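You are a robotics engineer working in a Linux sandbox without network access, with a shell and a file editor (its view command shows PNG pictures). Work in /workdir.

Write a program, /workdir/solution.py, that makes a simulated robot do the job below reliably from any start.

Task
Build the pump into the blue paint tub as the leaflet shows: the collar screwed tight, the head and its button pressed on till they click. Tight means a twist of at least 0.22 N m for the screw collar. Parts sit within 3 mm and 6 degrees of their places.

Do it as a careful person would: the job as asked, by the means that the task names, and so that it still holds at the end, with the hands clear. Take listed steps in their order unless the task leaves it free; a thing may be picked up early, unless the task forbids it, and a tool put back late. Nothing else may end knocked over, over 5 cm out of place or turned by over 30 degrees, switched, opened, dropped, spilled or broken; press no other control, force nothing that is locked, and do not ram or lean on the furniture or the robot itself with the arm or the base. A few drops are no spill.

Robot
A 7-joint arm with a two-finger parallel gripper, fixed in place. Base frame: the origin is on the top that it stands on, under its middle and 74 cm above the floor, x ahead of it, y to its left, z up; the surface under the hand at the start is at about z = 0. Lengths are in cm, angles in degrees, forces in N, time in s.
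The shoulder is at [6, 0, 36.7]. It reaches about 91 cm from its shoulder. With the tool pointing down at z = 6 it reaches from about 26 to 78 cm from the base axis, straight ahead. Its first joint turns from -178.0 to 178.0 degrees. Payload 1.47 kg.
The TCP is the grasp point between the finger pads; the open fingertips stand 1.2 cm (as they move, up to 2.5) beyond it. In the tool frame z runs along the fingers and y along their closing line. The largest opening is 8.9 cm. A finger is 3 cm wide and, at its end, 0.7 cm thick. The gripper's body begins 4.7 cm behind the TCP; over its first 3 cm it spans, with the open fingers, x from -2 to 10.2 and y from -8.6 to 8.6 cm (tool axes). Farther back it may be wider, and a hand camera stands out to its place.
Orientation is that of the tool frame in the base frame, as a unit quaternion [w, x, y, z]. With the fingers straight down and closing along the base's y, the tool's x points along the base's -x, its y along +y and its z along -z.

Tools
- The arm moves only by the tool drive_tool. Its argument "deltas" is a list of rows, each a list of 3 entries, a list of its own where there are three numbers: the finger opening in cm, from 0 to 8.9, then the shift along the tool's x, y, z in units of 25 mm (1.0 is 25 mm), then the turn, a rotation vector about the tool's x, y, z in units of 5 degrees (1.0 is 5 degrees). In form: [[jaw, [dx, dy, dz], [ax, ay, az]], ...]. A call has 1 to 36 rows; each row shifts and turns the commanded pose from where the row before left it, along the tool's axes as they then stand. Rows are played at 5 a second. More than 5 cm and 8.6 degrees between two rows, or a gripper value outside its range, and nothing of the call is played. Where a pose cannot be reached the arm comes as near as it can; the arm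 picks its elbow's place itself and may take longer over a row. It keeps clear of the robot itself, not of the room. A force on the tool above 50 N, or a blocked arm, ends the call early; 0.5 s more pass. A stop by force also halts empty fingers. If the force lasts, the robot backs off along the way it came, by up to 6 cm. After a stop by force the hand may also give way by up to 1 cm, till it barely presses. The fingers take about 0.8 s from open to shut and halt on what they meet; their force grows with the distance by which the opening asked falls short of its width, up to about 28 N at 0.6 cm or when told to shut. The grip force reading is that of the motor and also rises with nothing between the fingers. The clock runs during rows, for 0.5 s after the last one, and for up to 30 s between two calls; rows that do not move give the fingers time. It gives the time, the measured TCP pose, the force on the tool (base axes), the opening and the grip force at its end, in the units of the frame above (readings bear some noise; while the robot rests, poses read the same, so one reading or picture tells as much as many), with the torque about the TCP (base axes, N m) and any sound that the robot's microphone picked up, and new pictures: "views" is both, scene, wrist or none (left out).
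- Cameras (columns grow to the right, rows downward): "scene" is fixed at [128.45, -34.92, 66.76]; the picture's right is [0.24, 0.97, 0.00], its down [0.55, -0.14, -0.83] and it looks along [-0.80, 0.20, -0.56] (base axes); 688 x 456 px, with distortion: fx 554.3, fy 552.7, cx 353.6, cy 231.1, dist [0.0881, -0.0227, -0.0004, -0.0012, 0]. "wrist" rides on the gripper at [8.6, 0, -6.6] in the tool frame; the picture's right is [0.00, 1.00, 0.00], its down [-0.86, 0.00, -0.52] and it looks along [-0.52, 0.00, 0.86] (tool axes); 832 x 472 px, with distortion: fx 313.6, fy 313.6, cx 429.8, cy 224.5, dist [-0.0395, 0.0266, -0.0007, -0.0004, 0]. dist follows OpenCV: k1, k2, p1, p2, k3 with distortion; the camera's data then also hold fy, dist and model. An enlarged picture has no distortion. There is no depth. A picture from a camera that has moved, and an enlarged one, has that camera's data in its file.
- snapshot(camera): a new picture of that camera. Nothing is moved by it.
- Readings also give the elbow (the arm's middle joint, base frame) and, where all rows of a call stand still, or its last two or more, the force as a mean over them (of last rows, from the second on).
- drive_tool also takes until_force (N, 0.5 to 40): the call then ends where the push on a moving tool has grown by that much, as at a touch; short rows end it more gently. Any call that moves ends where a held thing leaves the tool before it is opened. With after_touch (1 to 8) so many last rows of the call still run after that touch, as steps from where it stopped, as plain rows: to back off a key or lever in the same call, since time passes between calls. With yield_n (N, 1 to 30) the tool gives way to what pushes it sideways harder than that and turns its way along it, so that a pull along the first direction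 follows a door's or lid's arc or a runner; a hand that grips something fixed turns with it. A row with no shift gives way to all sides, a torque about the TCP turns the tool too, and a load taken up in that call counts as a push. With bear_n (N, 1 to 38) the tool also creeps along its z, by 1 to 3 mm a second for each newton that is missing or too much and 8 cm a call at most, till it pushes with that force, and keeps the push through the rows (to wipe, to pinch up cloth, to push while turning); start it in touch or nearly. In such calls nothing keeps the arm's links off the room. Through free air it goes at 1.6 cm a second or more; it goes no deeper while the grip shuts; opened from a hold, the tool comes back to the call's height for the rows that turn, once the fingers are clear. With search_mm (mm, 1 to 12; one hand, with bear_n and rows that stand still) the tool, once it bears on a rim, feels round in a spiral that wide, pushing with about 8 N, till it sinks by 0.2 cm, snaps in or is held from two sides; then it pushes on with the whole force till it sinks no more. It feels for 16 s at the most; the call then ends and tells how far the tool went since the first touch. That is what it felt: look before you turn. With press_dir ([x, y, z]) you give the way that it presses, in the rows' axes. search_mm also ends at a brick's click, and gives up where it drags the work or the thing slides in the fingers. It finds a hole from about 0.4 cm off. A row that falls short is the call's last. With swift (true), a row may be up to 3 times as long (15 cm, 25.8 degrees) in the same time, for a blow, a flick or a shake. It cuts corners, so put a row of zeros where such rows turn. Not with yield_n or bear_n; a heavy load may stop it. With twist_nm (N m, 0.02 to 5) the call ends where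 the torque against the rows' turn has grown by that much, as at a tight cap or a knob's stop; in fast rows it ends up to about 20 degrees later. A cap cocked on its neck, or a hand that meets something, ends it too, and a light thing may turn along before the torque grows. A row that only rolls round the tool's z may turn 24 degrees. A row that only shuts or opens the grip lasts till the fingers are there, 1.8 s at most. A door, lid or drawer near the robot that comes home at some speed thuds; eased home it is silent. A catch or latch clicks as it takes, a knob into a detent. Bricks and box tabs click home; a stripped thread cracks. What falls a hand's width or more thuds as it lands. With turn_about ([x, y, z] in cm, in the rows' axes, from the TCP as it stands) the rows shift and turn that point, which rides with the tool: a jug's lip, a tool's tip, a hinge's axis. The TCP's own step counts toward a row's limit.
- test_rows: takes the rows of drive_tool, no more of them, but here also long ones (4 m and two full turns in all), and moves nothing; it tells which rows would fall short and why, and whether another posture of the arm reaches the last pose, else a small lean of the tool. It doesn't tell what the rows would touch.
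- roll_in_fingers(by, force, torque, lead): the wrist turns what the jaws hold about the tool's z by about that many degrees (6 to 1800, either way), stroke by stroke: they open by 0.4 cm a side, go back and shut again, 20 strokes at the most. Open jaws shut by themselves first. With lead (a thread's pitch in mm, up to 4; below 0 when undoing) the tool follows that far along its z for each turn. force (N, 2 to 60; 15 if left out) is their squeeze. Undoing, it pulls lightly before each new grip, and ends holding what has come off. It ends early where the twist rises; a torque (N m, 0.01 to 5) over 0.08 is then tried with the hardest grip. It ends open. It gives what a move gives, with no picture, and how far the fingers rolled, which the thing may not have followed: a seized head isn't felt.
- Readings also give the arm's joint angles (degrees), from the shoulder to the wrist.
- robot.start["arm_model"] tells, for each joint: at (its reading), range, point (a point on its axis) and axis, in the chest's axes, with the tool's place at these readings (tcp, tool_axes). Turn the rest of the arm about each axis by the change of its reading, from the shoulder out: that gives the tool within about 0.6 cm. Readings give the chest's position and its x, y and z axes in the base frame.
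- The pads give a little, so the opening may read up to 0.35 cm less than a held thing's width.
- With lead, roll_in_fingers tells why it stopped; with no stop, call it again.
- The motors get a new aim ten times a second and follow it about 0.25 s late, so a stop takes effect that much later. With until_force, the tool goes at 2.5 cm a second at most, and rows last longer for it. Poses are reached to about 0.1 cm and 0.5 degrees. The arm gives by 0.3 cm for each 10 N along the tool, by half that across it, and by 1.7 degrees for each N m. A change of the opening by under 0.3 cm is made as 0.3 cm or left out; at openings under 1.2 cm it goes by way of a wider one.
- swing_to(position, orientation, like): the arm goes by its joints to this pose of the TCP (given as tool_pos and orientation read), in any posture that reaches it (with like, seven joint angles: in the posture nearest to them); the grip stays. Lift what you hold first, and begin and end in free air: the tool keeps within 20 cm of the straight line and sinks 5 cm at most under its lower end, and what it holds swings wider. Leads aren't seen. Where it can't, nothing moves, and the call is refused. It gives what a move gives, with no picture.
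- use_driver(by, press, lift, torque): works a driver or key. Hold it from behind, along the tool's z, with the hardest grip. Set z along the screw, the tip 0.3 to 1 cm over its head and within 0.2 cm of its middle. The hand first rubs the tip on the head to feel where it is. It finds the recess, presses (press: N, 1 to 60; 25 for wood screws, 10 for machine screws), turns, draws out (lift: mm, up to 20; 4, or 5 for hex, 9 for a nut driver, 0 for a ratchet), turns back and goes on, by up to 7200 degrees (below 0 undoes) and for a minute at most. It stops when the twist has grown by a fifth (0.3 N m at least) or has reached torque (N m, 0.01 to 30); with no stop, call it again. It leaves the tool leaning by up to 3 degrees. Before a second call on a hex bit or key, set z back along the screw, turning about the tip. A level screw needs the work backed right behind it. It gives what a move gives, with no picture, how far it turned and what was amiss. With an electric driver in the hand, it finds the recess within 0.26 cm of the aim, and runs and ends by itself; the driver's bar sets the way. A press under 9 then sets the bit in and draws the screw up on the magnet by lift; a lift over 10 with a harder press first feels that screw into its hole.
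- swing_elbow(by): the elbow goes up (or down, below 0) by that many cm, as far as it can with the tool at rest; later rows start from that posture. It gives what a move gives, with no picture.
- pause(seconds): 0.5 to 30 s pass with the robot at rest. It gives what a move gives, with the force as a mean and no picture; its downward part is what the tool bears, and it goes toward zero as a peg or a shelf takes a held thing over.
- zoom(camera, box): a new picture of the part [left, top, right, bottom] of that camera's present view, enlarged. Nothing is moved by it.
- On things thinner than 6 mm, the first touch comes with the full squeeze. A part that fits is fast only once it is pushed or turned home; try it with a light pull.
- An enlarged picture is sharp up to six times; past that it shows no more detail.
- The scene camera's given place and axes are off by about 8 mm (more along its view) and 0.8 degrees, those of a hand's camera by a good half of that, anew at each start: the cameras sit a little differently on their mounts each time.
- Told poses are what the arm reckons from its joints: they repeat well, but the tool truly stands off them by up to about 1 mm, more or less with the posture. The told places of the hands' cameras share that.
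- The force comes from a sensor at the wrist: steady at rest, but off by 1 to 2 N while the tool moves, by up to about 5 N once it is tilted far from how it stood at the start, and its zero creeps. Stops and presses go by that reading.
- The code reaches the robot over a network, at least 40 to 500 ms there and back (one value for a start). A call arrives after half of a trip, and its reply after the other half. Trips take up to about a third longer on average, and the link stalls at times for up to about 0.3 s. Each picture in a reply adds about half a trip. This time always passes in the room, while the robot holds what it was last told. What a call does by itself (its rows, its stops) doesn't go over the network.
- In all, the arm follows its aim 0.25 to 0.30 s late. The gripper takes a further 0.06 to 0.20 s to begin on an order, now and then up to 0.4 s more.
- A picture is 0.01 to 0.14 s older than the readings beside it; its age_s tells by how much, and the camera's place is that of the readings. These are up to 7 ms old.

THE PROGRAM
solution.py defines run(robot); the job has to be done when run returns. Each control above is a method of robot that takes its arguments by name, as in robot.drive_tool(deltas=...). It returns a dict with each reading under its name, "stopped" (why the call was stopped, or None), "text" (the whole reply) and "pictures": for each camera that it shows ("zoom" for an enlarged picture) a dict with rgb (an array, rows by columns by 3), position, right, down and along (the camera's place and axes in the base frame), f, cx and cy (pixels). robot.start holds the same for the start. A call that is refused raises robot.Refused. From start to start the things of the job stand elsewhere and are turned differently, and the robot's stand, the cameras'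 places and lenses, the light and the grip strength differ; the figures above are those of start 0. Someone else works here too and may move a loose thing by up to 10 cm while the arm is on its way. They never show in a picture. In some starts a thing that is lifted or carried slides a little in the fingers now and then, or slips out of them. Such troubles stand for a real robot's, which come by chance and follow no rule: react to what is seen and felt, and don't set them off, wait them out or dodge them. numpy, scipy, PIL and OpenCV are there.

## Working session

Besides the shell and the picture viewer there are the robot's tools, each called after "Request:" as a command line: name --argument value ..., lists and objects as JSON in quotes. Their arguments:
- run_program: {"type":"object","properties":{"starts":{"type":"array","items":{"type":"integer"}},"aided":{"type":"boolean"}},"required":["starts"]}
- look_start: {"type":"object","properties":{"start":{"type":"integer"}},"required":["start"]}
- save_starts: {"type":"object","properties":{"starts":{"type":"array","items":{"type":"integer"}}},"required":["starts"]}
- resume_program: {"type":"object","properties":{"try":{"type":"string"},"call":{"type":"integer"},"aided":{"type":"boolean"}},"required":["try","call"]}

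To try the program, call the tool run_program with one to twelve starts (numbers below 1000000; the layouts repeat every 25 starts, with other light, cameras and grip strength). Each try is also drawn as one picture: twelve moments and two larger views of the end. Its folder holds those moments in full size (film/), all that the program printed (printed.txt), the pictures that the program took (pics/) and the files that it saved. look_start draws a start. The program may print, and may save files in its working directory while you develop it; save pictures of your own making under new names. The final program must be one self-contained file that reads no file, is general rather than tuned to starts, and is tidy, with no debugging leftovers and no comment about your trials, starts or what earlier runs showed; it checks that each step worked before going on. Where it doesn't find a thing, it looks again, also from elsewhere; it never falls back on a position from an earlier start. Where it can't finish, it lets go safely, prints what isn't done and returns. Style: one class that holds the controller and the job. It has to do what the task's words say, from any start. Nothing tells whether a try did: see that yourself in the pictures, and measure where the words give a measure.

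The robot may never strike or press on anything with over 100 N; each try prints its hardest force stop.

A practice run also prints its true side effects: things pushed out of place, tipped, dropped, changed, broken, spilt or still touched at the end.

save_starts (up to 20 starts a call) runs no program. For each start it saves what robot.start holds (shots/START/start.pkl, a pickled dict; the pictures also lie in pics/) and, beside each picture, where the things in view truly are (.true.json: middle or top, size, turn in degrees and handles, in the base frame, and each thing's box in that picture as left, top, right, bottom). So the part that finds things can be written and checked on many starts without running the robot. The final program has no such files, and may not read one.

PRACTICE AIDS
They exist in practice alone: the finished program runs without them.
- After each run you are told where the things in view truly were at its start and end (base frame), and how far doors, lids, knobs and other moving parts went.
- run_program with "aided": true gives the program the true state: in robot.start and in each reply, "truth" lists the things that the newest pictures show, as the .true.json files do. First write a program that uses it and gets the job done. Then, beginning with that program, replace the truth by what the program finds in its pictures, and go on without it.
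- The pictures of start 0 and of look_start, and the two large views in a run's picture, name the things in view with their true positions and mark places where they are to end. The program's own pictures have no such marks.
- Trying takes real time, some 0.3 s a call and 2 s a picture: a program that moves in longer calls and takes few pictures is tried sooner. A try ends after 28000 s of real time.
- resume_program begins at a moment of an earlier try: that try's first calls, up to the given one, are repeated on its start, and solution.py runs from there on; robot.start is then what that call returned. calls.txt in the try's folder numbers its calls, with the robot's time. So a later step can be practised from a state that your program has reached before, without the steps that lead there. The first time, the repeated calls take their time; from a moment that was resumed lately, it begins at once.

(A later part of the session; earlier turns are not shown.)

```bash
cd /workdir/dev; cat p5_see.py p5_spot.py
```

```text
    # Shapes

    @staticmethod
    def distance(shape, points):
        """The distance of points (in the shape's frame) from the shape; below 0 inside it."""
        least = np.inf
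        for piece in shape:
            local = (points - piece["frame"][:3, 3]) @ piece["frame"][:3, :3]
            if "profile" in piece:
                cell = np.stack([local[..., 2] + 1, np.hypot(local[..., 0], local[..., 1])], -1) / GRAIN
                nearest = np.clip(cell + 0.5, 0, np.array(piece["depth"].shape) - 1).astype(int)
                beyond = np.maximum(np.linalg.norm(cell - nearest, axis=-1) - 1, 0)
                gap = piece["depth"][nearest[..., 0], nearest[..., 1]] + 0.9 * GRAIN * beyond
            else:
                across = (local[..., 1:] @ piece["normals"].T - (piece["section"] * piece["normals"]).sum(1)).max(-1)
                along = abs(local[..., 0]) - piece["half"]
                gap = np.where((across > 0) & (along > 0), np.hypot(across, along), np.maximum(across, along))
            least = np.minimum(least, gap)
        return least

    @staticmethod
    def placed(shape, frame):
        return [dict(piece, frame=frame @ piece["frame"]) for piece in shape]

    @staticmethod
    def skin(piece, count=24):
        """Rings of points round a piece, one ring for each corner of its outline (prisms: one ring in all)."""
        if "profile" in piece:
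            angle = np.linspace(0, 2 * np.pi, count, endpoint=False)
            radius, height = piece["profile"].T[:, :, None]
            rings = np.stack([radius * np.cos(angle), radius * np.sin(angle), height + 0 * angle], -1)
        else:
            rings = np.array([[(x, y, z) for y, z in piece["section"]] for x in (-piece["half"], piece["half"])])
        return moved(piece["frame"], rings)

    def middle(self, shape):
        """The centre and the radius of a ball round the shape."""
        points = np.vstack([self.skin(piece, 8).reshape(-1, 3) for piece in shape])
        centre = (points.min(0) + points.max(0)) / 2
        return centre, np.linalg.norm(points - centre, axis=1).max()

    def outline(self, shape, eye, screens=()):
        """Points on the edges of a placed shape that an eye sees past the screens, and the edges' directions."""
        points, ways = [], []

        def line(frame, start, end, gap):
            count = int(np.clip(np.linalg.norm(end - start) / gap, 2, 40))
            points.append(moved(frame, start + np.outer((np.arange(count) + 0.5) / count, end - start)))
            ways.append(np.tile(frame[:3, :3] @ unit(end - start), (count, 1)))

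        def circle(frame, radius, height):
            angle = np.linspace(0, 2 * np.pi, int(np.clip(30 * radius, 24, 90)), endpoint=False)
            points.append(moved(frame, level_ring(angle) * radius + UP * height))
            ways.append(level_ring(angle + np.pi / 2) @ frame[:3, :3].T)

        def level_ring(angle):
            return np.stack([np.cos(angle), np.sin(angle), 0 * angle], -1)

        for piece in shape:
            frame = piece["frame"]
            if "section" in piece:
                left, right = self.skin(dict(piece, frame=pose()))
                for k in range(len(left)):
                    for start, end in ((left[k], right[k]), (left[k], left[k - 1]), (right[k], right[k - 1])):
                        if np.linalg.norm(end - start) > 1:
                            line(frame, start, end, 0.6)
            elif piece["profile"] is SHAPES["ball"][0]["profile"]:
                centre = moved(frame, 0.65 * UP)[0]
                circle(self.pointing(centre, eye - centre), 0.65, 0.02)
            else:
                x, y, z = (eye - frame[:3, 3]) @ frame[:3, :3]
                profile = piece["profile"]
                for k, (radius, height) in enumerate(profile):
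                    if radius > 0 and k not in piece["smooth"]:
                        circle(frame, radius, height)
                    out, rise = profile[min(k + 1, len(profile) - 1)] - profile[k]
                    grazing = (rise * radius + out * (z - height)) / (rise * np.hypot(x, y) + 1e-9)
                    if rise > 0.2 and abs(grazing) < 1:
                        for way in level_ring(np.arctan2(y, x) + np.array([1, -1]) * np.arccos(grazing)):
                            line(frame, way * radius + UP * height, way * (radius + out) + UP * (height + rise), 0.2)
        points, ways = np.vstack(points), np.vstack(ways)
        rays = unit(eye - points)[:, None]
        near = points[:, None] + rays * np.r_[0.08:1:0.08, 1:4:0.2, 4:16:0.6][:, None]
        seen = self.distance(shape, near).min(1) > -0.03
        seen &= ~self.blocked(screens, points, eye)
        return points[seen], ways[seen]

    def blocked(self, screens, points, eyes):
        """Which of the lines of sight from points to eyes pass through one of the screens."""
        points, eyes = np.broadcast_arrays(points, eyes)
        length = 0.93 * np.linalg.norm(eyes - points, axis=1)
        ways, hidden = unit(eyes - points), np.zeros(len(points), bool)
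        for piece in screens:
            frame = piece["frame"]
            if "profile" in piece:
                size = piece["profile"].max(0) * [1, 0.5]
                offset = moved(frame, size[1] * UP) - points
                near = np.linalg.norm(np.cross(offset, ways), axis=1) < np.hypot(*size)
                steps = (offset * ways).sum(1)[near, None] + np.linspace(-1, 1, 40) * np.hypot(*size)
                along = points[near, None] + ways[near, None] * steps.clip(0.08, length[near, None])[..., None]
                hidden[near] |= self.distance([piece], along).min(1) < -0.03
            else:
                normals = np.vstack([np.insert(piece["normals"], 0, 0, 1), [[1, 0, 0], [-1, 0, 0]]]) @ frame[:3, :3].T
                limits = np.r_[(piece["section"] * piece["normals"]).sum(1), piece["half"], piece["half"]] - 0.03
                rates = ways @ normals.T + 1e-9
                cuts = (limits - (points - frame[:3, 3]) @ normals.T) / rates
                entry = np.where(rates < 0, cuts, 0.08).max(1)
                hidden |= entry < np.where(rates > 0, cuts, length[:, None]).min(1)
        return hidden

    @staticmethod
    def pointing(origin, axis):
        """A frame with its z along the axis and its x level."""
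        axis = unit(axis)
        side = unit(np.cross(UP, axis)) if abs(axis[2]) < 0.99999 else np.array([1.0, 0, 0])
        frame = pose(origin)
        frame[:3, :3] = np.stack([side, np.cross(axis, side), axis], 1)
        return frame

    # Pictures

    def view_of(self, camera, picture):
        left, _, right = np.linalg.svd(np.array([picture["right"], picture["down"], picture["along"]]).T)
        told = pose(picture["position"])
        told[:3, :3] = left @ right
        smooth = cv2.GaussianBlur(np.asarray(picture["rgb"], np.float32), (0, 0), 0.9)
        return dict(camera=camera, told=told, f=picture["f"], centre=np.array([picture["cx"], picture["cy"]]),
                    rgb=smooth, tone=np.sqrt(smooth + 8) * 24, hand=[])

    def lens(self, view):
        return view["told"] @ self.mounts[view["camera"]]

    def project(self, view, points):
        lens = self.lens(view)
        local = (points - lens[:3, 3]) @ lens[:3, :3]
        return local[..., :2] / np.maximum(local[..., 2:], 0.5) * view["f"] + view["centre"]

    def cast(self, view, pixels, height):
        """Where the rays through pixels meet the level plane at a height."""
        lens = self.lens(view)
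        flat = (np.asarray(pixels, float) - view["centre"]) / view["f"]
        rays = flat @ lens[:3, :2].T + lens[:3, 2]
        return lens[:3, 3] + rays * (height - lens[2, 3]) / np.minimum(rays[..., 2:], -1e-3)

    def scale(self, view, point):
        """Pixels to the cm at a point."""
        lens = self.lens(view)
        return view["f"] / max((point - lens[:3, 3]) @ lens[:3, 2], 0.5)

    @staticmethod
    def sample(image, pixels):
        pixels = np.asarray(pixels, np.float32)
        return cv2.remap(image, pixels[..., 0], pixels[..., 1], cv2.INTER_LINEAR, borderMode=cv2.BORDER_REPLICATE)

    @staticmethod
    def within(view, pixels, border=3):
        return np.all((pixels > border) & (pixels < np.array(view["rgb"].shape[1::-1]) - 1 - border), -1)

    def silhouette(self, view, shape, size=None, origin=(0, 0)):
        """The pixels that a placed shape covers."""
        mask = np.zeros(size or view["rgb"].shape[:2], np.uint8)
        lens = self.lens(view)
        for piece in shape:
            rings = self.skin(piece)
            for pair in zip(rings, rings[1:]):
                points = np.vstack(pair)
                depth = (points - lens[:3, 3]) @ lens[:3, 2] - 1
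                ahead, behind = points[depth > 0], points[depth <= 0]
                if len(ahead) and len(behind):
                    share = depth[depth > 0, None] / (depth[depth > 0, None] - depth[depth <= 0])
                    cuts = ahead[:, None] + (behind - ahead[:, None]) * share[..., None]
                    ahead = np.vstack([ahead, cuts.reshape(-1, 3)])
                if len(ahead):
                    corners = np.round((self.project(view, ahead) - origin) * 8).astype(np.int32)
                    cv2.fillConvexPoly(mask, cv2.convexHull(corners), 1, shift=3)
        return mask > 0

    def edge_points(self, view, shape, screens):
        """The shape's edge points in a picture: in space, in pixels, and their normals in pixels."""
        points, ways = self.outline(shape, self.lens(view)[:3, 3], [*screens, *view["hand"]])
        pixels = self.project(view, points)
        along = unit(self.project(view, points + 0.01 * ways) - pixels)
        keep = self.within(view, pixels)
        return points[keep], pixels[keep], along[keep, ::-1] * [1, -1]

    def nearest_edges(self, view, pixels, normals, reach):
        """How far along each normal the picture has an edge, and how plain that edge is (0 to 1)."""
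        steps = np.arange(-reach - 1.5, reach + 1.51, 0.5)
        line = pixels[:, None] + normals[:, None] * steps[:, None]
        side = normals[:, None, ::-1] * [1.5, -1.5]
        tones = sum(self.sample(view["tone"], line + k * side) for k in (-1, 0, 1)) / 3
        slope, steps = np.linalg.norm(tones[:, 2:] - tones[:, :-2], axis=2), steps[2:-2]
        before, here, after = slope[:, :-2], slope[:, 1:-1], slope[:, 2:]
        merit = np.sqrt(here) * ((here >= before) & (here >= after)) * np.exp(-0.6 * (steps / reach) ** 2)
        best = np.arange(len(pixels)), merit.argmax(1)
        bend = np.minimum(before[best] - 2 * here[best] + after[best], -1e-6)
        offset = steps[best[1]] + np.clip(0.25 * (before[best] - after[best]) / bend, -0.5, 0.5)
        return offset, np.clip((here[best] - 2.5) / 5, 0, 1) * (merit[best] > 0)

    def best_shift(self, view, pixels, normals, reach):
        """The shift (pixels) that lays the edge points best on the picture's edges."""
        step = max(1.0, reach / 14)
        tone = cv2.GaussianBlur(view["tone"], (0, 0), 0.6 * step)
        slopes = [cv2.Sobel(tone, cv2.CV_32F, *order) * step / 8 for order in ((1, 0), (0, 1))]
        span = np.arange(-np.ceil(reach / step), np.ceil(reach / step) + 1) * step
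        shifts = np.array([s for s in itertools.product(span, span) if np.hypot(*s) <= reach + step])
        thin = slice(None, None, len(pixels) // 200 + 1)
        spots = pixels[thin, None] + shifts
        across = sum(self.sample(slope, spots) * normals[thin, k, None, None] for k, slope in enumerate(slopes))
        return shifts[np.tanh(np.linalg.norm(across, axis=2) / 14).mean(0).argmax()]

    def fit(self, shape, frame, views, play, slack=0.5, screens=(), axes=np.eye(3), mount_play=None):
        """Lays a shape on the edges in the views, from a guess at its pose.

        play tells how far the guess may be off in its three shifts and three turns (along axes), and slack how far
        off it may look in a picture. With mount_play the camera's mount is corrected too.
        """
        own_centre = self.middle(shape)[0]
        weight = 1 / np.r_[play, np.zeros(6) if mount_play is None else mount_play].clip(1e-5) ** 2
        total = np.zeros(12)
        for reach in ([None] if slack else []) + [0.25, 0.15, 0.08, 0.05, 0.04]:
            centre = moved(frame, own_centre)[0]
            rows, misses, trusts = [], [], []
            for view in views:
                points, pixels, normals = self.edge_points(view, self.placed(shape, frame), screens)
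                if len(points) < 8:
                    continue
                lens, scale = self.lens(view), self.scale(view, centre)
                if reach is None:
                    offset, trust = normals @ self.best_shift(view, pixels, normals, slack * scale), np.ones(len(points))
                else:
                    offset, trust = self.nearest_edges(view, pixels, normals, max(2.0, reach * scale))
                local = (points - lens[:3, 3]) @ lens[:3, :3]
                pull = np.c_[normals, -(normals * local[:, :2]).sum(1) / local[:, 2]] * view["f"] / local[:, 2:] / scale
                push = pull @ lens[:3, :3].T
                rows.append(np.c_[push @ axes, np.radians(np.cross(points - centre, push)) @ axes,
                                  -pull, -np.radians(np.cross(local, pull))])
                misses.append(offset / scale)
                trusts.append(trust)
            if not rows:
                break
            rows, misses, trusts = np.vstack(rows), np.concatenate(misses), np.concatenate(trusts)
            step = np.zeros(12)
            for round_ in range(5):
                width = (reach or 1) * (1 if round_ == 0 else 0.35)
                trust = trusts / (1 + ((misses - rows @ step) / width) ** 2) / (0.04 + (reach or 0.3) / 2) ** 2
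                step = np.linalg.solve((rows.T * trust) @ rows + np.diag(weight), rows.T @ (trust * misses) - weight * total)
            total += step
            frame = pose(centre + axes @ step[:3], axes @ step[3:6]) @ pose(-centre) @ frame
            if mount_play is not None:
                self.mounts[views[0]["camera"]] = self.mounts[views[0]["camera"]] @ pose(step[6:9], step[9:])
        return frame

    def support(self, shape, frame, views, screens=()):
        """The share of a shape's edges that the pictures show where it is thought to be."""
        hits = [np.zeros(4)]
        for view in views:
            points, pixels, normals = self.edge_points(view, self.placed(shape, frame), screens)
            if len(points):
                scale = self.scale(view, points.mean(0))
                offset, trust = self.nearest_edges(view, pixels, normals, max(2.0, 0.06 * scale))
                hits.append(trust * (abs(offset) < max(1.0, 0.04 * scale)))
        return float(np.concatenate(hits).mean())

    # Finding things

    @staticmethod
    def tints(view):
        """Each pixel's colour and lightness against those of the table's wood."""
        if "tints" not in view:
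            red, green, blue = np.moveaxis(np.log(view["rgb"] + 6), 2, 0)
            tints = np.stack([red - green - 0.21, blue - green + 0.45, green - np.median(green)], -1)
            for spread in (0.2, 0.1):
                wood = (abs(tints[..., 0]) < 0.6 * spread) & (abs(tints[..., 1]) < spread)
                tints -= np.median(tints[wood], 0) if wood.mean() > 0.03 else 0
            small = cv2.resize(np.dstack([tints[..., 2] * wood, wood]).astype(np.float32), None, fx=1 / 8, fy=1 / 8,
                               interpolation=cv2.INTER_AREA)
            around = cv2.resize(cv2.GaussianBlur(small, (0, 0), 4), wood.shape[::-1])
            tints[..., 2] -= around[..., 0] / (around[..., 1] + 0.02)
            view["tints"] = tints
        return view["tints"]

    def likeness(self, view, colour):
        if colour not in view:
            low, high = np.array(COLOURS[colour], np.float32).T
            inside = np.minimum(self.tints(view) - low, high - self.tints(view)).min(-1)
            view[colour] = np.clip(inside / 0.06 + 0.5, 0, 1).astype(np.float32)
        return view[colour]

    def lowest(self, name, frame):
        return min(moved(frame, self.skin(piece).reshape(-1, 3))[:, 2].min() for piece in SHAPES[name])

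    def rests(self, name):
        """The poses in which a thing can rest at the origin, but for a turn about the vertical."""
        frames = [pose(turn=(lean, 0, 0)) for lean in LOOKS[name][2]]
        frames = [raised(frame, -self.lowest(name, frame)) for frame in frames]
        return frames + [pose(ON_PEG * UP, (0, 3, 0))] * (name == "head")

    def spot(self, name, view, known):
        """Likely poses of a thing in one picture, as (score, pose), from its colour and its outline."""
        colour, thickness, _ = LOOKS[name]
        shape = SHAPES[name]
        centre, size = self.middle(shape)
        height, width = view["rgb"].shape[:2]
        scale = self.scale(view, self.cast(view, (width / 2, height / 2), centre[2]))
        shrink = min(1.0, max(9 / thickness, 18 / size) / scale)
        open_ = ~self.silhouette(view, known + view["hand"])
        like = self.likeness(view, colour)
        ground = np.maximum(self.likeness(view, "wood"), self.likeness(view, "green")) * (1 - like)
        layers = np.dstack([like, 1 - 0.5 * ground - 0.5 * (1 - like), like * 0 + 1]) * open_[..., None]
        layers = cv2.resize(layers, None, fx=shrink, fy=shrink, interpolation=cv2.INTER_AREA)
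        small = dict(view, f=view["f"] * shrink, centre=(view["centre"] + 0.5) * shrink - 0.5)
        blur = 0.3 * thickness * scale * shrink
        blob = cv2.GaussianBlur(layers[..., 0], (0, 0), blur)
        blob *= cv2.GaussianBlur(layers[..., 2] - layers[..., 1], (0, 0), 3 * blur) + 0.1
        peaks = np.argwhere((blob == cv2.dilate(blob, np.ones((int(4 * blur) | 1,) * 2))) & (blob > 0.12))
        found = []
        for row, column in sorted(peaks, key=lambda peak: -blob[tuple(peak)])[:6]:
            for rest in self.rests(name):
                def trial(yaw, rest=rest, pixel=(column, row)):
                    return *self.match(shape, spin(yaw) @ rest, small, layers, np.array(pixel)), yaw
                if len(shape) == 1 and abs(rest[2, 2]) > 0.999:
                    found.append(trial(0.0)[:2])
                    continue
                coarse = sorted(map(trial, np.arange(0, 360, 20.0)), key=lambda each: -each[0])
                for best in coarse[:2] if coarse[0][0] > 0.2 else []:
                    for step in (8, 4, 2):
                        pixel = np.round(self.project(small, moved(best[1], centre))[0]).astype(int)
                        best = max((trial(best[2] + k * step, rest, pixel) for k in (-1, 0, 1)), key=lambda each: each[0])
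                    found.append(best[:2])
        return sorted((each for each in found if each[0] > 0.25), key=lambda each: -each[0])

    def match(self, shape, frame, view, layers, pixel):
        """Slides a shape's silhouette about a pixel to where its colour fills it and the table surrounds it."""
        centre, size = self.middle(shape)
        centre = moved(frame, centre)[0]
        there = self.cast(view, pixel, centre[2])
        if np.hypot(*there[:2]) > 130:
            return 0.0, frame
        frame = pose(there - centre) @ frame
        half = int(1.25 * size * self.scale(view, there)) + 4
        play = half * 2 // 3
        mask = self.silhouette(view, self.placed(shape, frame), (2 * half + 1,) * 2, pixel - half).astype(np.float32)
        band = cv2.dilate(mask, np.ones((7, 7))) - cv2.dilate(mask, np.ones((3, 3)))
        shift = np.float32([[1, 0, half + play - pixel[0]], [0, 1, half + play - pixel[1]]])
        like, other, seen = cv2.split(cv2.warpAffine(layers, shift, (2 * (half + play) + 1,) * 2))

        def mean(layer, region, least):
            total, count = (cv2.matchTemplate(image, region, cv2.TM_CCORR) for image in (layer, seen))
            return total / np.maximum(count, least * region.sum() + 1e-6)

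        score = mean(like, mask, 0.8) + mean(seen - other, band, 0.6) - 1
        best = np.array(np.unravel_index(score.argmax(), score.shape)[::-1])
        return float(score.max()), pose(self.cast(view, pixel + best - play, centre[2]) - there) @ frame

    def grounded(self, name, frame, view):
        """A guess at the table's height, slid along the line of sight onto a rack's plate if one is under it."""
        centre = moved(frame, self.middle(SHAPES[name])[0])[0]
        way = self.lens(view)[:3, 3] - centre
        shift = way * PLATE / way[2]
        racks = [self.things[rack] for rack in RACKS if rack in self.things]
        if name in STEPS and self.lowest(name, frame) < 1 and any(
                np.all(abs((centre + shift - rack[:3, 3]) @ rack[:3, :2]) < [3.5, 11.5]) for rack in racks):
            return pose(shift) @ frame
        return frame

    @staticmethod
    def play_of(name, frame):
        """How far a resting thing's first guess may be off, in its three shifts and three turns."""
        if name not in STEPS:
            return [1, 1, 0.02, 0, 0, 0 if name == "tub" else 5]
        standing = lean_of(frame) % 179.9 < 0.2 and name != "head"
        return [1, 1, 0.1, 0, 0, 0] if standing else [1, 1, 0.3, 3, 3, 8]

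    def screens(self, *skip):
        return [piece for name in self.things if name not in (*skip, "wall") for piece in self.shape_of(name)]

    def sees(self, view, point, border=3):
        lens = self.lens(view)
        return self.within(view, self.project(view, point), border) & ((point - lens[:3, 3]) @ lens[:3, 2] > 1)

    def find(self, name, views, others=()):
        """The likely poses of a thing in some pictures, as (score, pose), best first; other pictures confirm them."""
        known, screens = self.screens(name, *(RACKS if name in STEPS else ())), self.screens(name)
        guesses = [(score, self.grounded(name, frame, view))
                   for view in views for score, frame in self.spot(name, view, known)[:6]]
        found, tried = [], []
        for score, frame in sorted(guesses, key=lambda guess: -guess[0]):
            if len(tried) < 8 and all(abs(frame - other).max() > 0.5 for other in tried):
                tried.append(frame)
                showing = [view for view in (*views, *others) if self.sees(view, frame[:3, 3], -30)]
                frame = self.fit(SHAPES[name], frame, showing, self.play_of(name, frame), 0.5, screens)
                found.append((0.5 * score + self.support(SHAPES[name], frame, showing, screens), frame))
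        return sorted(found, key=lambda each: -each[0])

    def find_leaflet(self, views, guess, spans):
        """Lays the leaflet's border and its blue prints on the pictures, in ever finer steps; gives score and pose."""
        def face(across, up):
            return np.stack(np.broadcast_arrays(across, -9.65 + 0.498 * up, 0.3 + 0.867 * up), -1).reshape(-1, 3)

        def border(out):
            return np.vstack([face(np.linspace(-19, 19, 8), np.array([[-out], [30.2 + out]])),
                              face(np.array([[-21 - out], [21 + out]]), np.linspace(2, 28, 6))])

        frames, prints = guess[None], face(np.array([-15.1, 5.2, 13.4, 16.8]), np.array([23.5, 3.5, 4.8, 4.8]))
        for span, step, turn, notch in spans:
            shifts, turns = np.arange(-span, span + 0.01, step), np.arange(-turn, turn + 0.01, notch)
            x, y, yaw = (each.ravel() for each in np.meshgrid(shifts, shifts, turns))
            frames = (frames[:, None] @ pose(np.c_[x, y, 0 * x], np.outer(yaw, UP))).reshape(-1, 4, 4)
            score = np.zeros(len(frames))
            for view in views:
                eye, blur = self.lens(view)[:3, 3], 0.3 * step * self.scale(view, guess[:3, 3] + 13 * UP)
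                facing = ((eye - frames[:, :3, 3]) * (frames[:, :3, :3] @ [0, -0.867, 0.498])).sum(1) > 20
                inset = max(0.3, 0.6 * step)
                for colour, points, weight in (("paper", border(-inset), 1), ("paper", border(inset), -1),
                                               ("blue", prints, 0.7 * (step > 0.9))):
                    layer = cv2.GaussianBlur(self.likeness(view, colour), (0, 0), np.clip(blur, 0.5, 12))
                    pixels = self.project(view, moved(frames, points))
                    columns, rows = np.moveaxis(np.clip(pixels, 0, np.array(layer.shape[::-1]) - 1).astype(int), -1, 0)
                    score += weight * facing * ((layer[rows, columns] - 0.5) * self.within(view, pixels)).mean(1)
            frames, best = frames[np.argsort(-score)[:6]], score.max()
        return best, frames[0]
```

```bash
cd /workdir/dev; cat p6_plan.py p7_look.py
```

```text
    # Planning grips

    @staticmethod
    def pad_places(name, lean, limits):
        """For a lean of the tool on a part: places of the tool in the part's frame, and how well each grips."""
        width, (bottom, top), _ = GRIPS[name]
        tip, turn = fingertip(width), hand_frame(0, lean)[:3, :3]
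        out, up = np.meshgrid(np.arange(-1.5, 1.51, 0.1), np.arange(bottom - 1.5, top + 1.5, 0.05))
        places = np.c_[out.ravel(), 0 * out.ravel(), up.ravel()] - turn[:, 2] * (tip - 1)
        line = np.outer(np.linspace(bottom, top, 15), UP)
        x, _, z = np.moveaxis((line - places[:, None]) @ turn, 2, 0)
        inset = np.minimum(1.5 - abs(x), 1.85 - abs(z - tip + 2))
        contact = (np.clip(inset, 0, 0.5) / 0.5).mean(1) * (top - bottom)
        merit = contact / min(top - bottom, 2.2)
        merit = np.minimum(merit, 0.9 + 0.1 * merit) + 0.03 * inset.max(1).clip(0, 1.5)
        corners = places[:, None] + np.array([[-1.5, 0, tip], [1.5, 0, tip], [-1.5, 0, -2], [1.5, 0, -2]]) @ turn.T
        rim = np.stack([(np.array([side, 0, limits[1]]) - places) @ turn for side in np.linspace(-1.6, 1.6, 5)], 1)
        clear = ~np.any((abs(rim[..., 0]) < 1.5) & (rim[..., 2] < tip), 1) | (limits[1] > 50)
        good = (corners[..., 2].min(1) >= limits[0]) & clear & (merit > 0.25)
        merit += 0.01 * places[:, 2] * (1 if limits[1] < 50 else -1)
        return places[good], corners[good], merit[good]

    def grips(self, name, limits, step):
        """Ways to grip a part where it lies: the tool in the part's frame, and a cost for each."""
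        part, found, costs = self.things[name], [], []
        angles = np.arange(0, 360, step)
        if name == "head":
            angles = angles[abs(np.sin(np.radians(angles))) < 0.55]
        for lean in np.arange(-180, 180, 10):
            turns = [spin(angle) for angle in angles]
            turns = [turn for turn in turns if abs((part @ turn)[2, 1]) < 0.14 and (part @ turn @ hand_frame(0, lean))[2, 2] < -0.4]
            places, corners, merit = self.pad_places(name, lean, limits) if turns else ([], [], [])
            for turn in turns if len(places) else []:
                lowest = (corners @ (part @ turn)[2, :3]).min(1) + part[2, 3]
                options = [np.where(lowest > floor + 0.15, merit, -1) for floor in (0, PLATE, 2.2)]
                for best in {option.argmax() for option in options if option.max() > 0}:
                    found.append(turn @ hand_frame(0, lean, places[best]))
                    costs.append(3 * (1.1 - merit[best]) + (lean_of(part @ found[-1]) / 50 - 3.6) ** 2)
        return np.array(found).reshape(-1, 4, 4), np.array(costs)

    def rate(self, frames, opening, rise, skip=()):
        """For tool poses that are entered from rise above: the posture up there, and a cost (infinite if unfit)."""
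        gap = np.min([self.hand_room(raised(frames, rise * k), opening, skip) for k in (0, 0.1, 0.25, 0.5, 1)], 0)
        cost = np.where(gap > 0.1, 0.25 / (gap.clip(0.1, 1.5)), np.inf)
        angles, free = np.zeros((len(frames), 7)), np.isfinite(cost)
        if free.any():
            below, strain = self.postures(frames[free])
            angles[free], more = self.postures(raised(frames[free], rise), below)
            clear = np.minimum(self.arm_room(below), self.arm_room(angles[free])) > 0.5
            cost[free] += np.where(clear, np.maximum(strain, more), np.inf)
        return angles, cost

    @staticmethod
    def release_height(name, grip):
        """How high a part's origin is when it is let go: on its seat, or as near as the fingers can take it."""
        seat, rim, _ = LEVELS[name]
        tip = fingertip(GRIPS[name][0])
        return max(seat, rim + 0.25 - moved(grip, np.array([[1.5, 0, tip], [-1.5, 0, tip]]))[:, 2].min())

    def ways_in(self, name, grip):
        """For a grip on a part: tool poses that hold it over the tub, their postures and their costs."""
        height, hover = self.release_height(name, grip), LEVELS[name][2] + HOVER
        yaws = np.array([self.label]) if name == "head" else np.arange(0, 360, 15.0)
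        frames = pose(self.things["tub"][:3, 3] * [1, 1, 0] + height * UP) @ spin(yaws) @ grip
        angles, cost = self.rate(frames, GRIPS[name][0] + SPREAD, hover - height)
        sight = unit((self.lens(self.cameras["scene"])[:3, 3] - frames[:, :3, 3]) * [1, 1, 0])
        cost += 0.4 * abs((sight * frames[:, :3, 1]).sum(1)) + 0.5 * (self.hand_room(frames, 0, self.built) < 3)
        return raised(frames, hover - height), angles, cost + (lean_of(grip) / 70 - 2.57) ** 2 * (name != "barrel")

    def free_spots(self):
        """The places on the bare table, within easy reach, that have the most room round them."""
        turns, reaches = (each.ravel() for each in np.meshgrid(np.arange(-180, 180, 6.0), np.arange(34, 65, 5)))
        spots = reaches[:, None] * level(turns)
        ring = np.vstack([radius * level(np.arange(0, 360, 30.0)) for radius in (4, 9)])
        wood = np.max([self.sample(self.likeness(view, "wood"), self.project(view, spots[:, None] + ring))
                       * self.sees(view, spots[:, None] + ring) for view in self.overviews], 0).mean(1)
        gaps = {name: self.distance(self.shape_of(name), spots + 2 * UP) for name in self.things if name != self.held}
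        room = np.min([gap - 8 * (name in ("tub", "leaflet", "wall", "stand")) for name, gap in gaps.items()], 0)
        merit = np.minimum(room, 14) - 20 * np.maximum(0.95 - wood, 0) - 0.05 * abs(reaches - 48)
        return spots[np.argsort(-merit)[:3]]

    def ways_down(self, name, grip, spots):
        """For a grip on a part: tool poses over free spots that set it down as upright as may be, and so on."""
        yaws, tilts = (each.ravel() for each in np.meshgrid(np.arange(0, 360, 30), np.arange(-40, 66, 5)))
        parts = hand_frame(yaws, tilts) @ np.linalg.inv(grip)
        astray = abs(lean_of(parts) - LOOKS[name][2][0])
        if name in ("ball", "spring", "sleeve"):
            astray = np.minimum(astray, 180 - astray) * (name != "ball")
        parts[:, :3, 3] -= moved(parts, self.middle(SHAPES[name])[0])[:, 0]
        parts = raised(parts, -np.array([self.lowest(name, part) for part in parts]))
        frames = (pose(spots)[:, None] @ parts @ grip).reshape(-1, 4, 4)
        angles, cost = self.rate(raised(frames, 0.1), GRIPS[name][0] + SPREAD, RISE, [name])
        if name == "barrel":
            again = (pose(spots)[:, None] @ parts @ hand_frame(0, 80, (1, 0, 11))).reshape(-1, 4, 4)
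            again[:, :3, :3] = hand_frame(np.tile(heading(parts[:, :3, 2]), len(spots)), 0)[:, :3, :3]
            again[:, 2, 3] = 3.5
            cost += self.rate(again, GRIPS[name][0] + SPREAD, RISE, [name])[1]
        return raised(frames, RISE), angles, cost + np.tile(astray, len(spots)) / 8

    def plan(self, name):
        """The best grip on a loose part, as the tool's pose in the part's frame at the pick and once it is held,
        with the posture over it and whether the part can go straight to the tub in that grip."""
        width, _, limits = GRIPS[name]
        ends = [pose()] + [pose(2 * self.middle(SHAPES[name])[0], (180, 0, 0))] * (name in ("spring", "sleeve"))
        lying = self.things[name]
        for rolls, step in (((0,), 15), ((0, -12, 12, -22, 22), 7.5)):
            for direct in (True, False):
                spots, options = None if direct else self.free_spots(), []
                for end in ends:
                    self.things[name] = lying @ end
                    options += self.options(name, limits if direct else (-99, 99), step, rolls, spots)
                if options:
                    _, self.things[name], pick, grip, angles = min(options, key=lambda option: option[0])
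                    return pick, grip, angles, direct
        self.things[name] = lying
        raise Setback(f"the {name} can't be gripped where it lies")

    def options(self, name, limits, step, rolls, spots):
        part, width = self.things[name], GRIPS[name][0]
        grips, cost = self.grips(name, limits, step)
        if not len(grips):
            return []
        pad = (fingertip(width) - 0.7) * UP
        picks = np.concatenate([grips @ pose(pad, (roll, 0, 0)) @ pose(-pad) for roll in rolls])
        angles, more = self.rate(part @ picks, width + SPREAD, RISE)
        cost = more + np.add.outer(np.abs(rolls) / 10, cost).ravel()
        for tried in self.tried:
            cost += 1.5 * (np.linalg.norm(turn_between(part @ picks, tried), axis=1) < 25)
        options, onward = [], {}
        for index in np.argsort(cost)[:np.isfinite(cost).sum()]:
            grip = grips[index % len(grips)]
            kind = tuple(grip[:3 if name == "head" else 3][0 if name == "head" else 2:].ravel().round(2))
            if options and (cost[index] > min(option[0] for option in options) or len(onward) > 12):
                break
            if kind not in onward:
                onward[kind] = (self.ways_in(name, grip) if spots is None else self.ways_down(name, grip, spots))[2].min()
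            if np.isfinite(onward[kind]):
                options.append((cost[index] + onward[kind], part, picks[index], grip, angles[index]))
        return options

    # Looking

    def hand_shape(self):
        half = (GRIPS[self.held][0] if self.held else self.reading["gripper_width"]) / 2
        tip = fingertip(2 * half)
        finger = prism([(half, tip - 7), (half + 4.2, tip - 7), (half + 0.75, tip), (half, tip)], 1.55)
        return self.placed([finger, dict(finger, frame=spin(180)), slab(3.8, -6, 6, -24, -4.7)], self.tool)

    def zoom_on(self, camera, point, radius):
        """An enlarged picture of what lies within a radius of a point."""
        whole = self.cameras[camera]
        if camera == "wrist":
            whole = dict(whole, told=self.tool @ whole["told"])
        size = np.array(whole["rgb"].shape[1::-1])
        half = size * np.clip(radius * self.scale(whole, point) / size[1], 1 / 12, 1 / 2)
        centre = np.clip(self.project(whole, point), half, size - half)
        reply = self.robot.zoom(camera=camera, box=np.r_[centre - half, centre + half].round().astype(int).tolist())
        return dict(self.view_of(camera, reply["pictures"]["zoom"]), hand=self.hand_shape())

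    def look_at(self, point, radius, distance, slant=0, side=None, yaw=None, skip=()):
        """Takes the hand's camera to a distance from a point and gives its picture of it.

        As far as the arm and the room allow, it looks from slant off the vertical, from the heading side, and with
        the hand turned to yaw. Things other than those in skip are kept out of the line of sight.
        """
        mount = self.cameras["wrist"]["told"] @ self.mounts["wrist"]
        yaws, tilts = (each.ravel() for each in np.meshgrid(np.arange(0, 360, 20), np.arange(-32, 77, 12)))
        frames = hand_frame(yaws, tilts)
        outward = -frames[:, :3, :3] @ mount[:3, :3] @ unit(np.array([0, -0.27, 1]))
        eyes = point + distance * outward
        frames[:, :3, 3] = eyes - frames[:, :3, :3] @ mount[:3, 3]
        angles, cost = self.rate(frames, self.opening, 0)
        cost += ((np.degrees(np.arccos(outward[:, 2])) - slant) / 12) ** 2 + abs(angles - self.angles).max(1) / 150
        cost += 20 * self.blocked(self.screens(*skip, self.held), point, eyes)
        cost += np.where(self.hand_room(frames, self.opening) > 2.5, 0, np.inf)
        cost += 0 if side is None else (wrapped(heading(outward) - side) / 30) ** 2
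        cost += 0 if yaw is None else (wrapped(yaws - yaw) / 20) ** 2
        self.travel_to_best(frames, angles, cost)
        return self.zoom_on("wrist", point, radius)

    def centre_of(self, name, frame=None):
        return moved(self.things[name] if frame is None else frame, self.middle(SHAPES[name])[0])[0]

    def sweep(self, around, radius, slant=0):
        """Pictures that between them show the table within a radius of a point, as far as the arm reaches."""
        x, y = (each.ravel() for each in np.meshgrid(*[np.arange(-96, 97, 6.0)] * 2))
        spots = np.c_[x, y, 0 * x + 1.5]
        free = self.room(spots[:, None], 0.0, (*STEPS, *RACKS)) > 1
        spots = spots[free & (abs(np.hypot(x, y) - 57) < 39) & (np.hypot(x - around[0], y - around[1]) < radius)]
        views = []
        while len(spots) and len(views) < 16:
            apart = np.linalg.norm(spots[:, None] - spots, axis=2)
            crowd = (apart < 24).sum(1)
            if crowd.max() < 4 and views:
                break
            aim = (crowd - 0.02 * (apart * (apart < 24)).sum(1) / crowd).argmax()
            seen = apart[aim] < 9
            try:
                views.append(self.look_at(spots[aim], 22, 52, slant, skip=STEPS))
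                eye = self.lens(views[-1])[:3, 3]
                seen |= self.sees(views[-1], spots, 12) & ~self.blocked(self.screens(*STEPS, *RACKS), spots, eye)
            except Setback:
                self.back_off()
            spots = spots[~seen]
        return views

    def survey(self):
        """Finds the tub and the leaflet, tunes both cameras on the tub, and maps the table."""
        for turn in (0, 40, -80, 40):
            if turn:
                goal = self.angles + [turn, 0, 0, 0, 0, 0, 0]
                self.travel(self.chain(goal[None])[0][0], goal)
            scene = self.zoom_on("scene", 50 * UP, 200)
            tubs = self.find("tub", [scene])
            if tubs and tubs[0][0] > 0.6:
                self.things["tub"] = tub = tubs[0][1]
                score, leaflet = self.find_leaflet([scene], tub, [(60, 4, 180, 10), (4, 1.5, 9, 3), (1.5, 0.5, 3, 1)])
                self.things["leaflet"] = self.things["wall"] = leaflet
                if score > 0.3:
                    break
        if "tub" not in self.things:
            raise Setback("the tub was not found")
        views = [self.look_at(tub[:3, 3] + 8 * UP, 9, distance, slant, yaw=heading(tub[:3, 3]) + turn, skip=["tub"])
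                 for turn, slant, distance in ((-120, 0, 36), (-60, 25, 30), (0, 10, 40), (60, 25, 30), (120, 0, 36))]
        tub = self.fit(SHAPES["tub"], tub, views, [3, 3, 0, 0, 0, 0], 4)
        for _ in range(2):
            tub = self.fit(SHAPES["tub"], tub, views, [2, 2, 0.15, 0, 0, 0], 2, mount_play=[0.5] * 6)
        self.things["tub"] = tub
        views = self.sweep(tub[:3, 3], 54)
        for slack in (3, 0.5):
            scene = self.zoom_on("scene", tub[:3, 3] + 8 * UP, 12)
            self.fit(SHAPES["tub"], tub, [scene], [0] * 6, slack, mount_play=[0.8, 0.8, 1.2, 0.6, 0.6, 0.6])
        leaflet = self.find_leaflet(views, leaflet, [(5, 1, 4, 2), (1, 0.25, 1.5, 0.5)])[1]
        self.things["leaflet"] = self.things["wall"] = leaflet
        self.overviews = views
        for name in ("well rack", "head", "peg rack", *(part for part in LOOKS if part in STEPS and part != "head")):
            found = self.find(name, views)
            if found and found[0][0] > 0.6:
                self.things[name] = found[0][1]

    def refresh(self, view, skip):
        """Brings the map up to date on the loose things that have come into a picture or have left it."""
        for name in LOOKS:
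            if name in self.built or name == skip:
                continue
            known = name in self.things and self.sees(view, self.centre_of(name))
            if not known or self.support(SHAPES[name], self.things[name], [view], self.screens(name)) < 0.25:
                found = self.find(name, [view])
                if found and found[0][0] > (0.85 if known else 1.0) and name != "ball":
                    self.things[name] = found[0][1]

    def searches(self, name):
        """Sets of pictures in which to seek a part: first where it was last, then ever farther afield."""
        last = self.things[name][:3, 3] if name in self.things else self.lost.get(name, self.things["tub"][:3, 3])
        last = last * [1, 1, 0]
        if name in self.things or name in self.lost:
            view = self.look_at(last, 15, 38, skip=STEPS)
            self.refresh(view, name)
            yield [view]
        tub = self.things["tub"][:3, 3]
        yield [self.zoom_on("scene", last, 200), *self.sweep(last, 25)]
        yield self.sweep(tub, 54, 20)
        yield self.sweep(tub, 90)

    def locate(self, name):
        """Finds a loose part and takes its pose from close by."""
        size = self.middle(SHAPES[name])[1]
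        for views in self.searches(name):
            self.things.pop(name, None)
            visited = []
            for score, guess in self.find(name, views):
                centre = self.centre_of(name, guess)
                if score < 0.45 or len(visited) > 2 or any(np.linalg.norm(centre - other) < 3 for other in visited):
                    continue
                visited.append(centre)
                close = self.look_at(centre, size + 2.5, 20 + size, 32, skip=[name])
                found = self.find(name, [close], views)
                self.report(name, score, found, close)
                if found and self.support(SHAPES[name], found[0][1], [close], self.screens(name)) > 0.4:
                    self.things[name] = found[0][1]
                    self.sights = [close] + [view for view in views if self.sees(view, centre)]
                    return
        raise Setback(f"the {name} was not found")

    def report(self, *what):
        pass

    def measure(self, shape, frame, views, play, slack, screens, axes=np.eye(3)):
        """Fits a shape to those of the views that show it; gives its pose and the best view's support."""
        fitted = self.fit(shape, frame, views, play, slack, screens, axes)
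        supports = [self.support(shape, fitted, [view], screens) for view in views]
        if len(views) > 1 and min(supports) < 0.3:
            options = [self.measure(shape, frame, [view], play, slack, screens, axes) for view in views]
            return max(options, key=lambda option: option[1])
        return fitted, max(supports)

    def shift_stack(self, shift):
        for name in self.built:
            self.things[name] = pose(shift * [1, 1, 0]) @ self.things[name]

    def stack_shape(self):
        return [piece for name in self.built if name not in ("ball", "spring") for piece in self.shape_of(name)]

    def follow_tub(self):
        """Makes sure by the scene camera that the tub still stands where it did, and finds it anew if not."""
        tub = self.things["tub"][:3, 3]
        scene = self.zoom_on("scene", tub + 9 * UP, 11)
        frame = self.fit(SHAPES["tub"], pose(tub), [scene], [0.5, 0.5, 0, 0, 0, 0], 0.5, self.screens(*self.built[:1]))
        if self.support(SHAPES["tub"], frame, [scene], self.screens("tub")) > 0.35 and abs(frame[:3, 3] - tub).max() < 0.4:
            return False
        for distance, radius in ((45, 20), (32, 10)):
            view = self.look_at(self.things["tub"][:3, 3] + 8 * UP, radius, distance, 10, skip=self.built)
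            stack = {name: self.things.pop(name) for name in self.built}
            found = self.find("tub", [view])
            self.things.update(stack)
            if not found or found[0][0] < 0.6:
                raise Setback("the tub is not where it was")
            self.shift_stack(found[0][1][:3, 3] - self.things["tub"][:3, 3])
        return True

    def label_heading(self):
        """The heading of the middle of the tub's label, from where its white meets the tub's blue."""
        tub, angles = self.things["tub"][:3, 3], np.arange(0, 360, 0.5)
        wall = tub + 7 * level(angles) + np.arange(4.5, 9.6, 0.5)[:, None, None] * UP
        covered = abs(wrapped(angles[:, None] - angles)) < LABEL_HALF
        votes, weights = np.zeros(len(angles)), np.zeros(len(angles))
        view, side, middle = self.zoom_on("scene", tub + 7 * UP, 9), None, 0.0
        for end in (1, -1, 1, -1, None):
            eye = self.lens(view)[:3, 3]
            clear = ~self.blocked([*self.screens("tub"), *view["hand"]], wall.reshape(-1, 3), eye).reshape(wall.shape[:2])
            weight = (clear & self.sees(view, wall)) * np.clip((unit(eye - wall) * level(angles)).sum(2) - 0.25, 0, 1)
            weight *= self.scale(view, tub + 7 * UP)
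            votes += (weight * (1 - 2 * self.sample(self.likeness(view, "blue"), self.project(view, wall)))).sum(0)
            weights += weight.sum(0)
            share = votes / np.maximum(weights, 20)
            score = covered @ share
            best = score > score.max() - 0.5
            middle = heading(level(angles[best]).sum(0))
            sharp = score.max() - score[abs(wrapped(angles - middle)) > 4].max() > 4
            if end is None or sharp and side is not None and end == 1:
                break
            side = middle + end * LABEL_HALF
            view = self.look_at(tub + 7 * UP + 4 * level(side), 9, 28, 50, side, skip=["tub"])
        if not sharp:
            raise Setback("the label's ends were not seen")
        return middle
```

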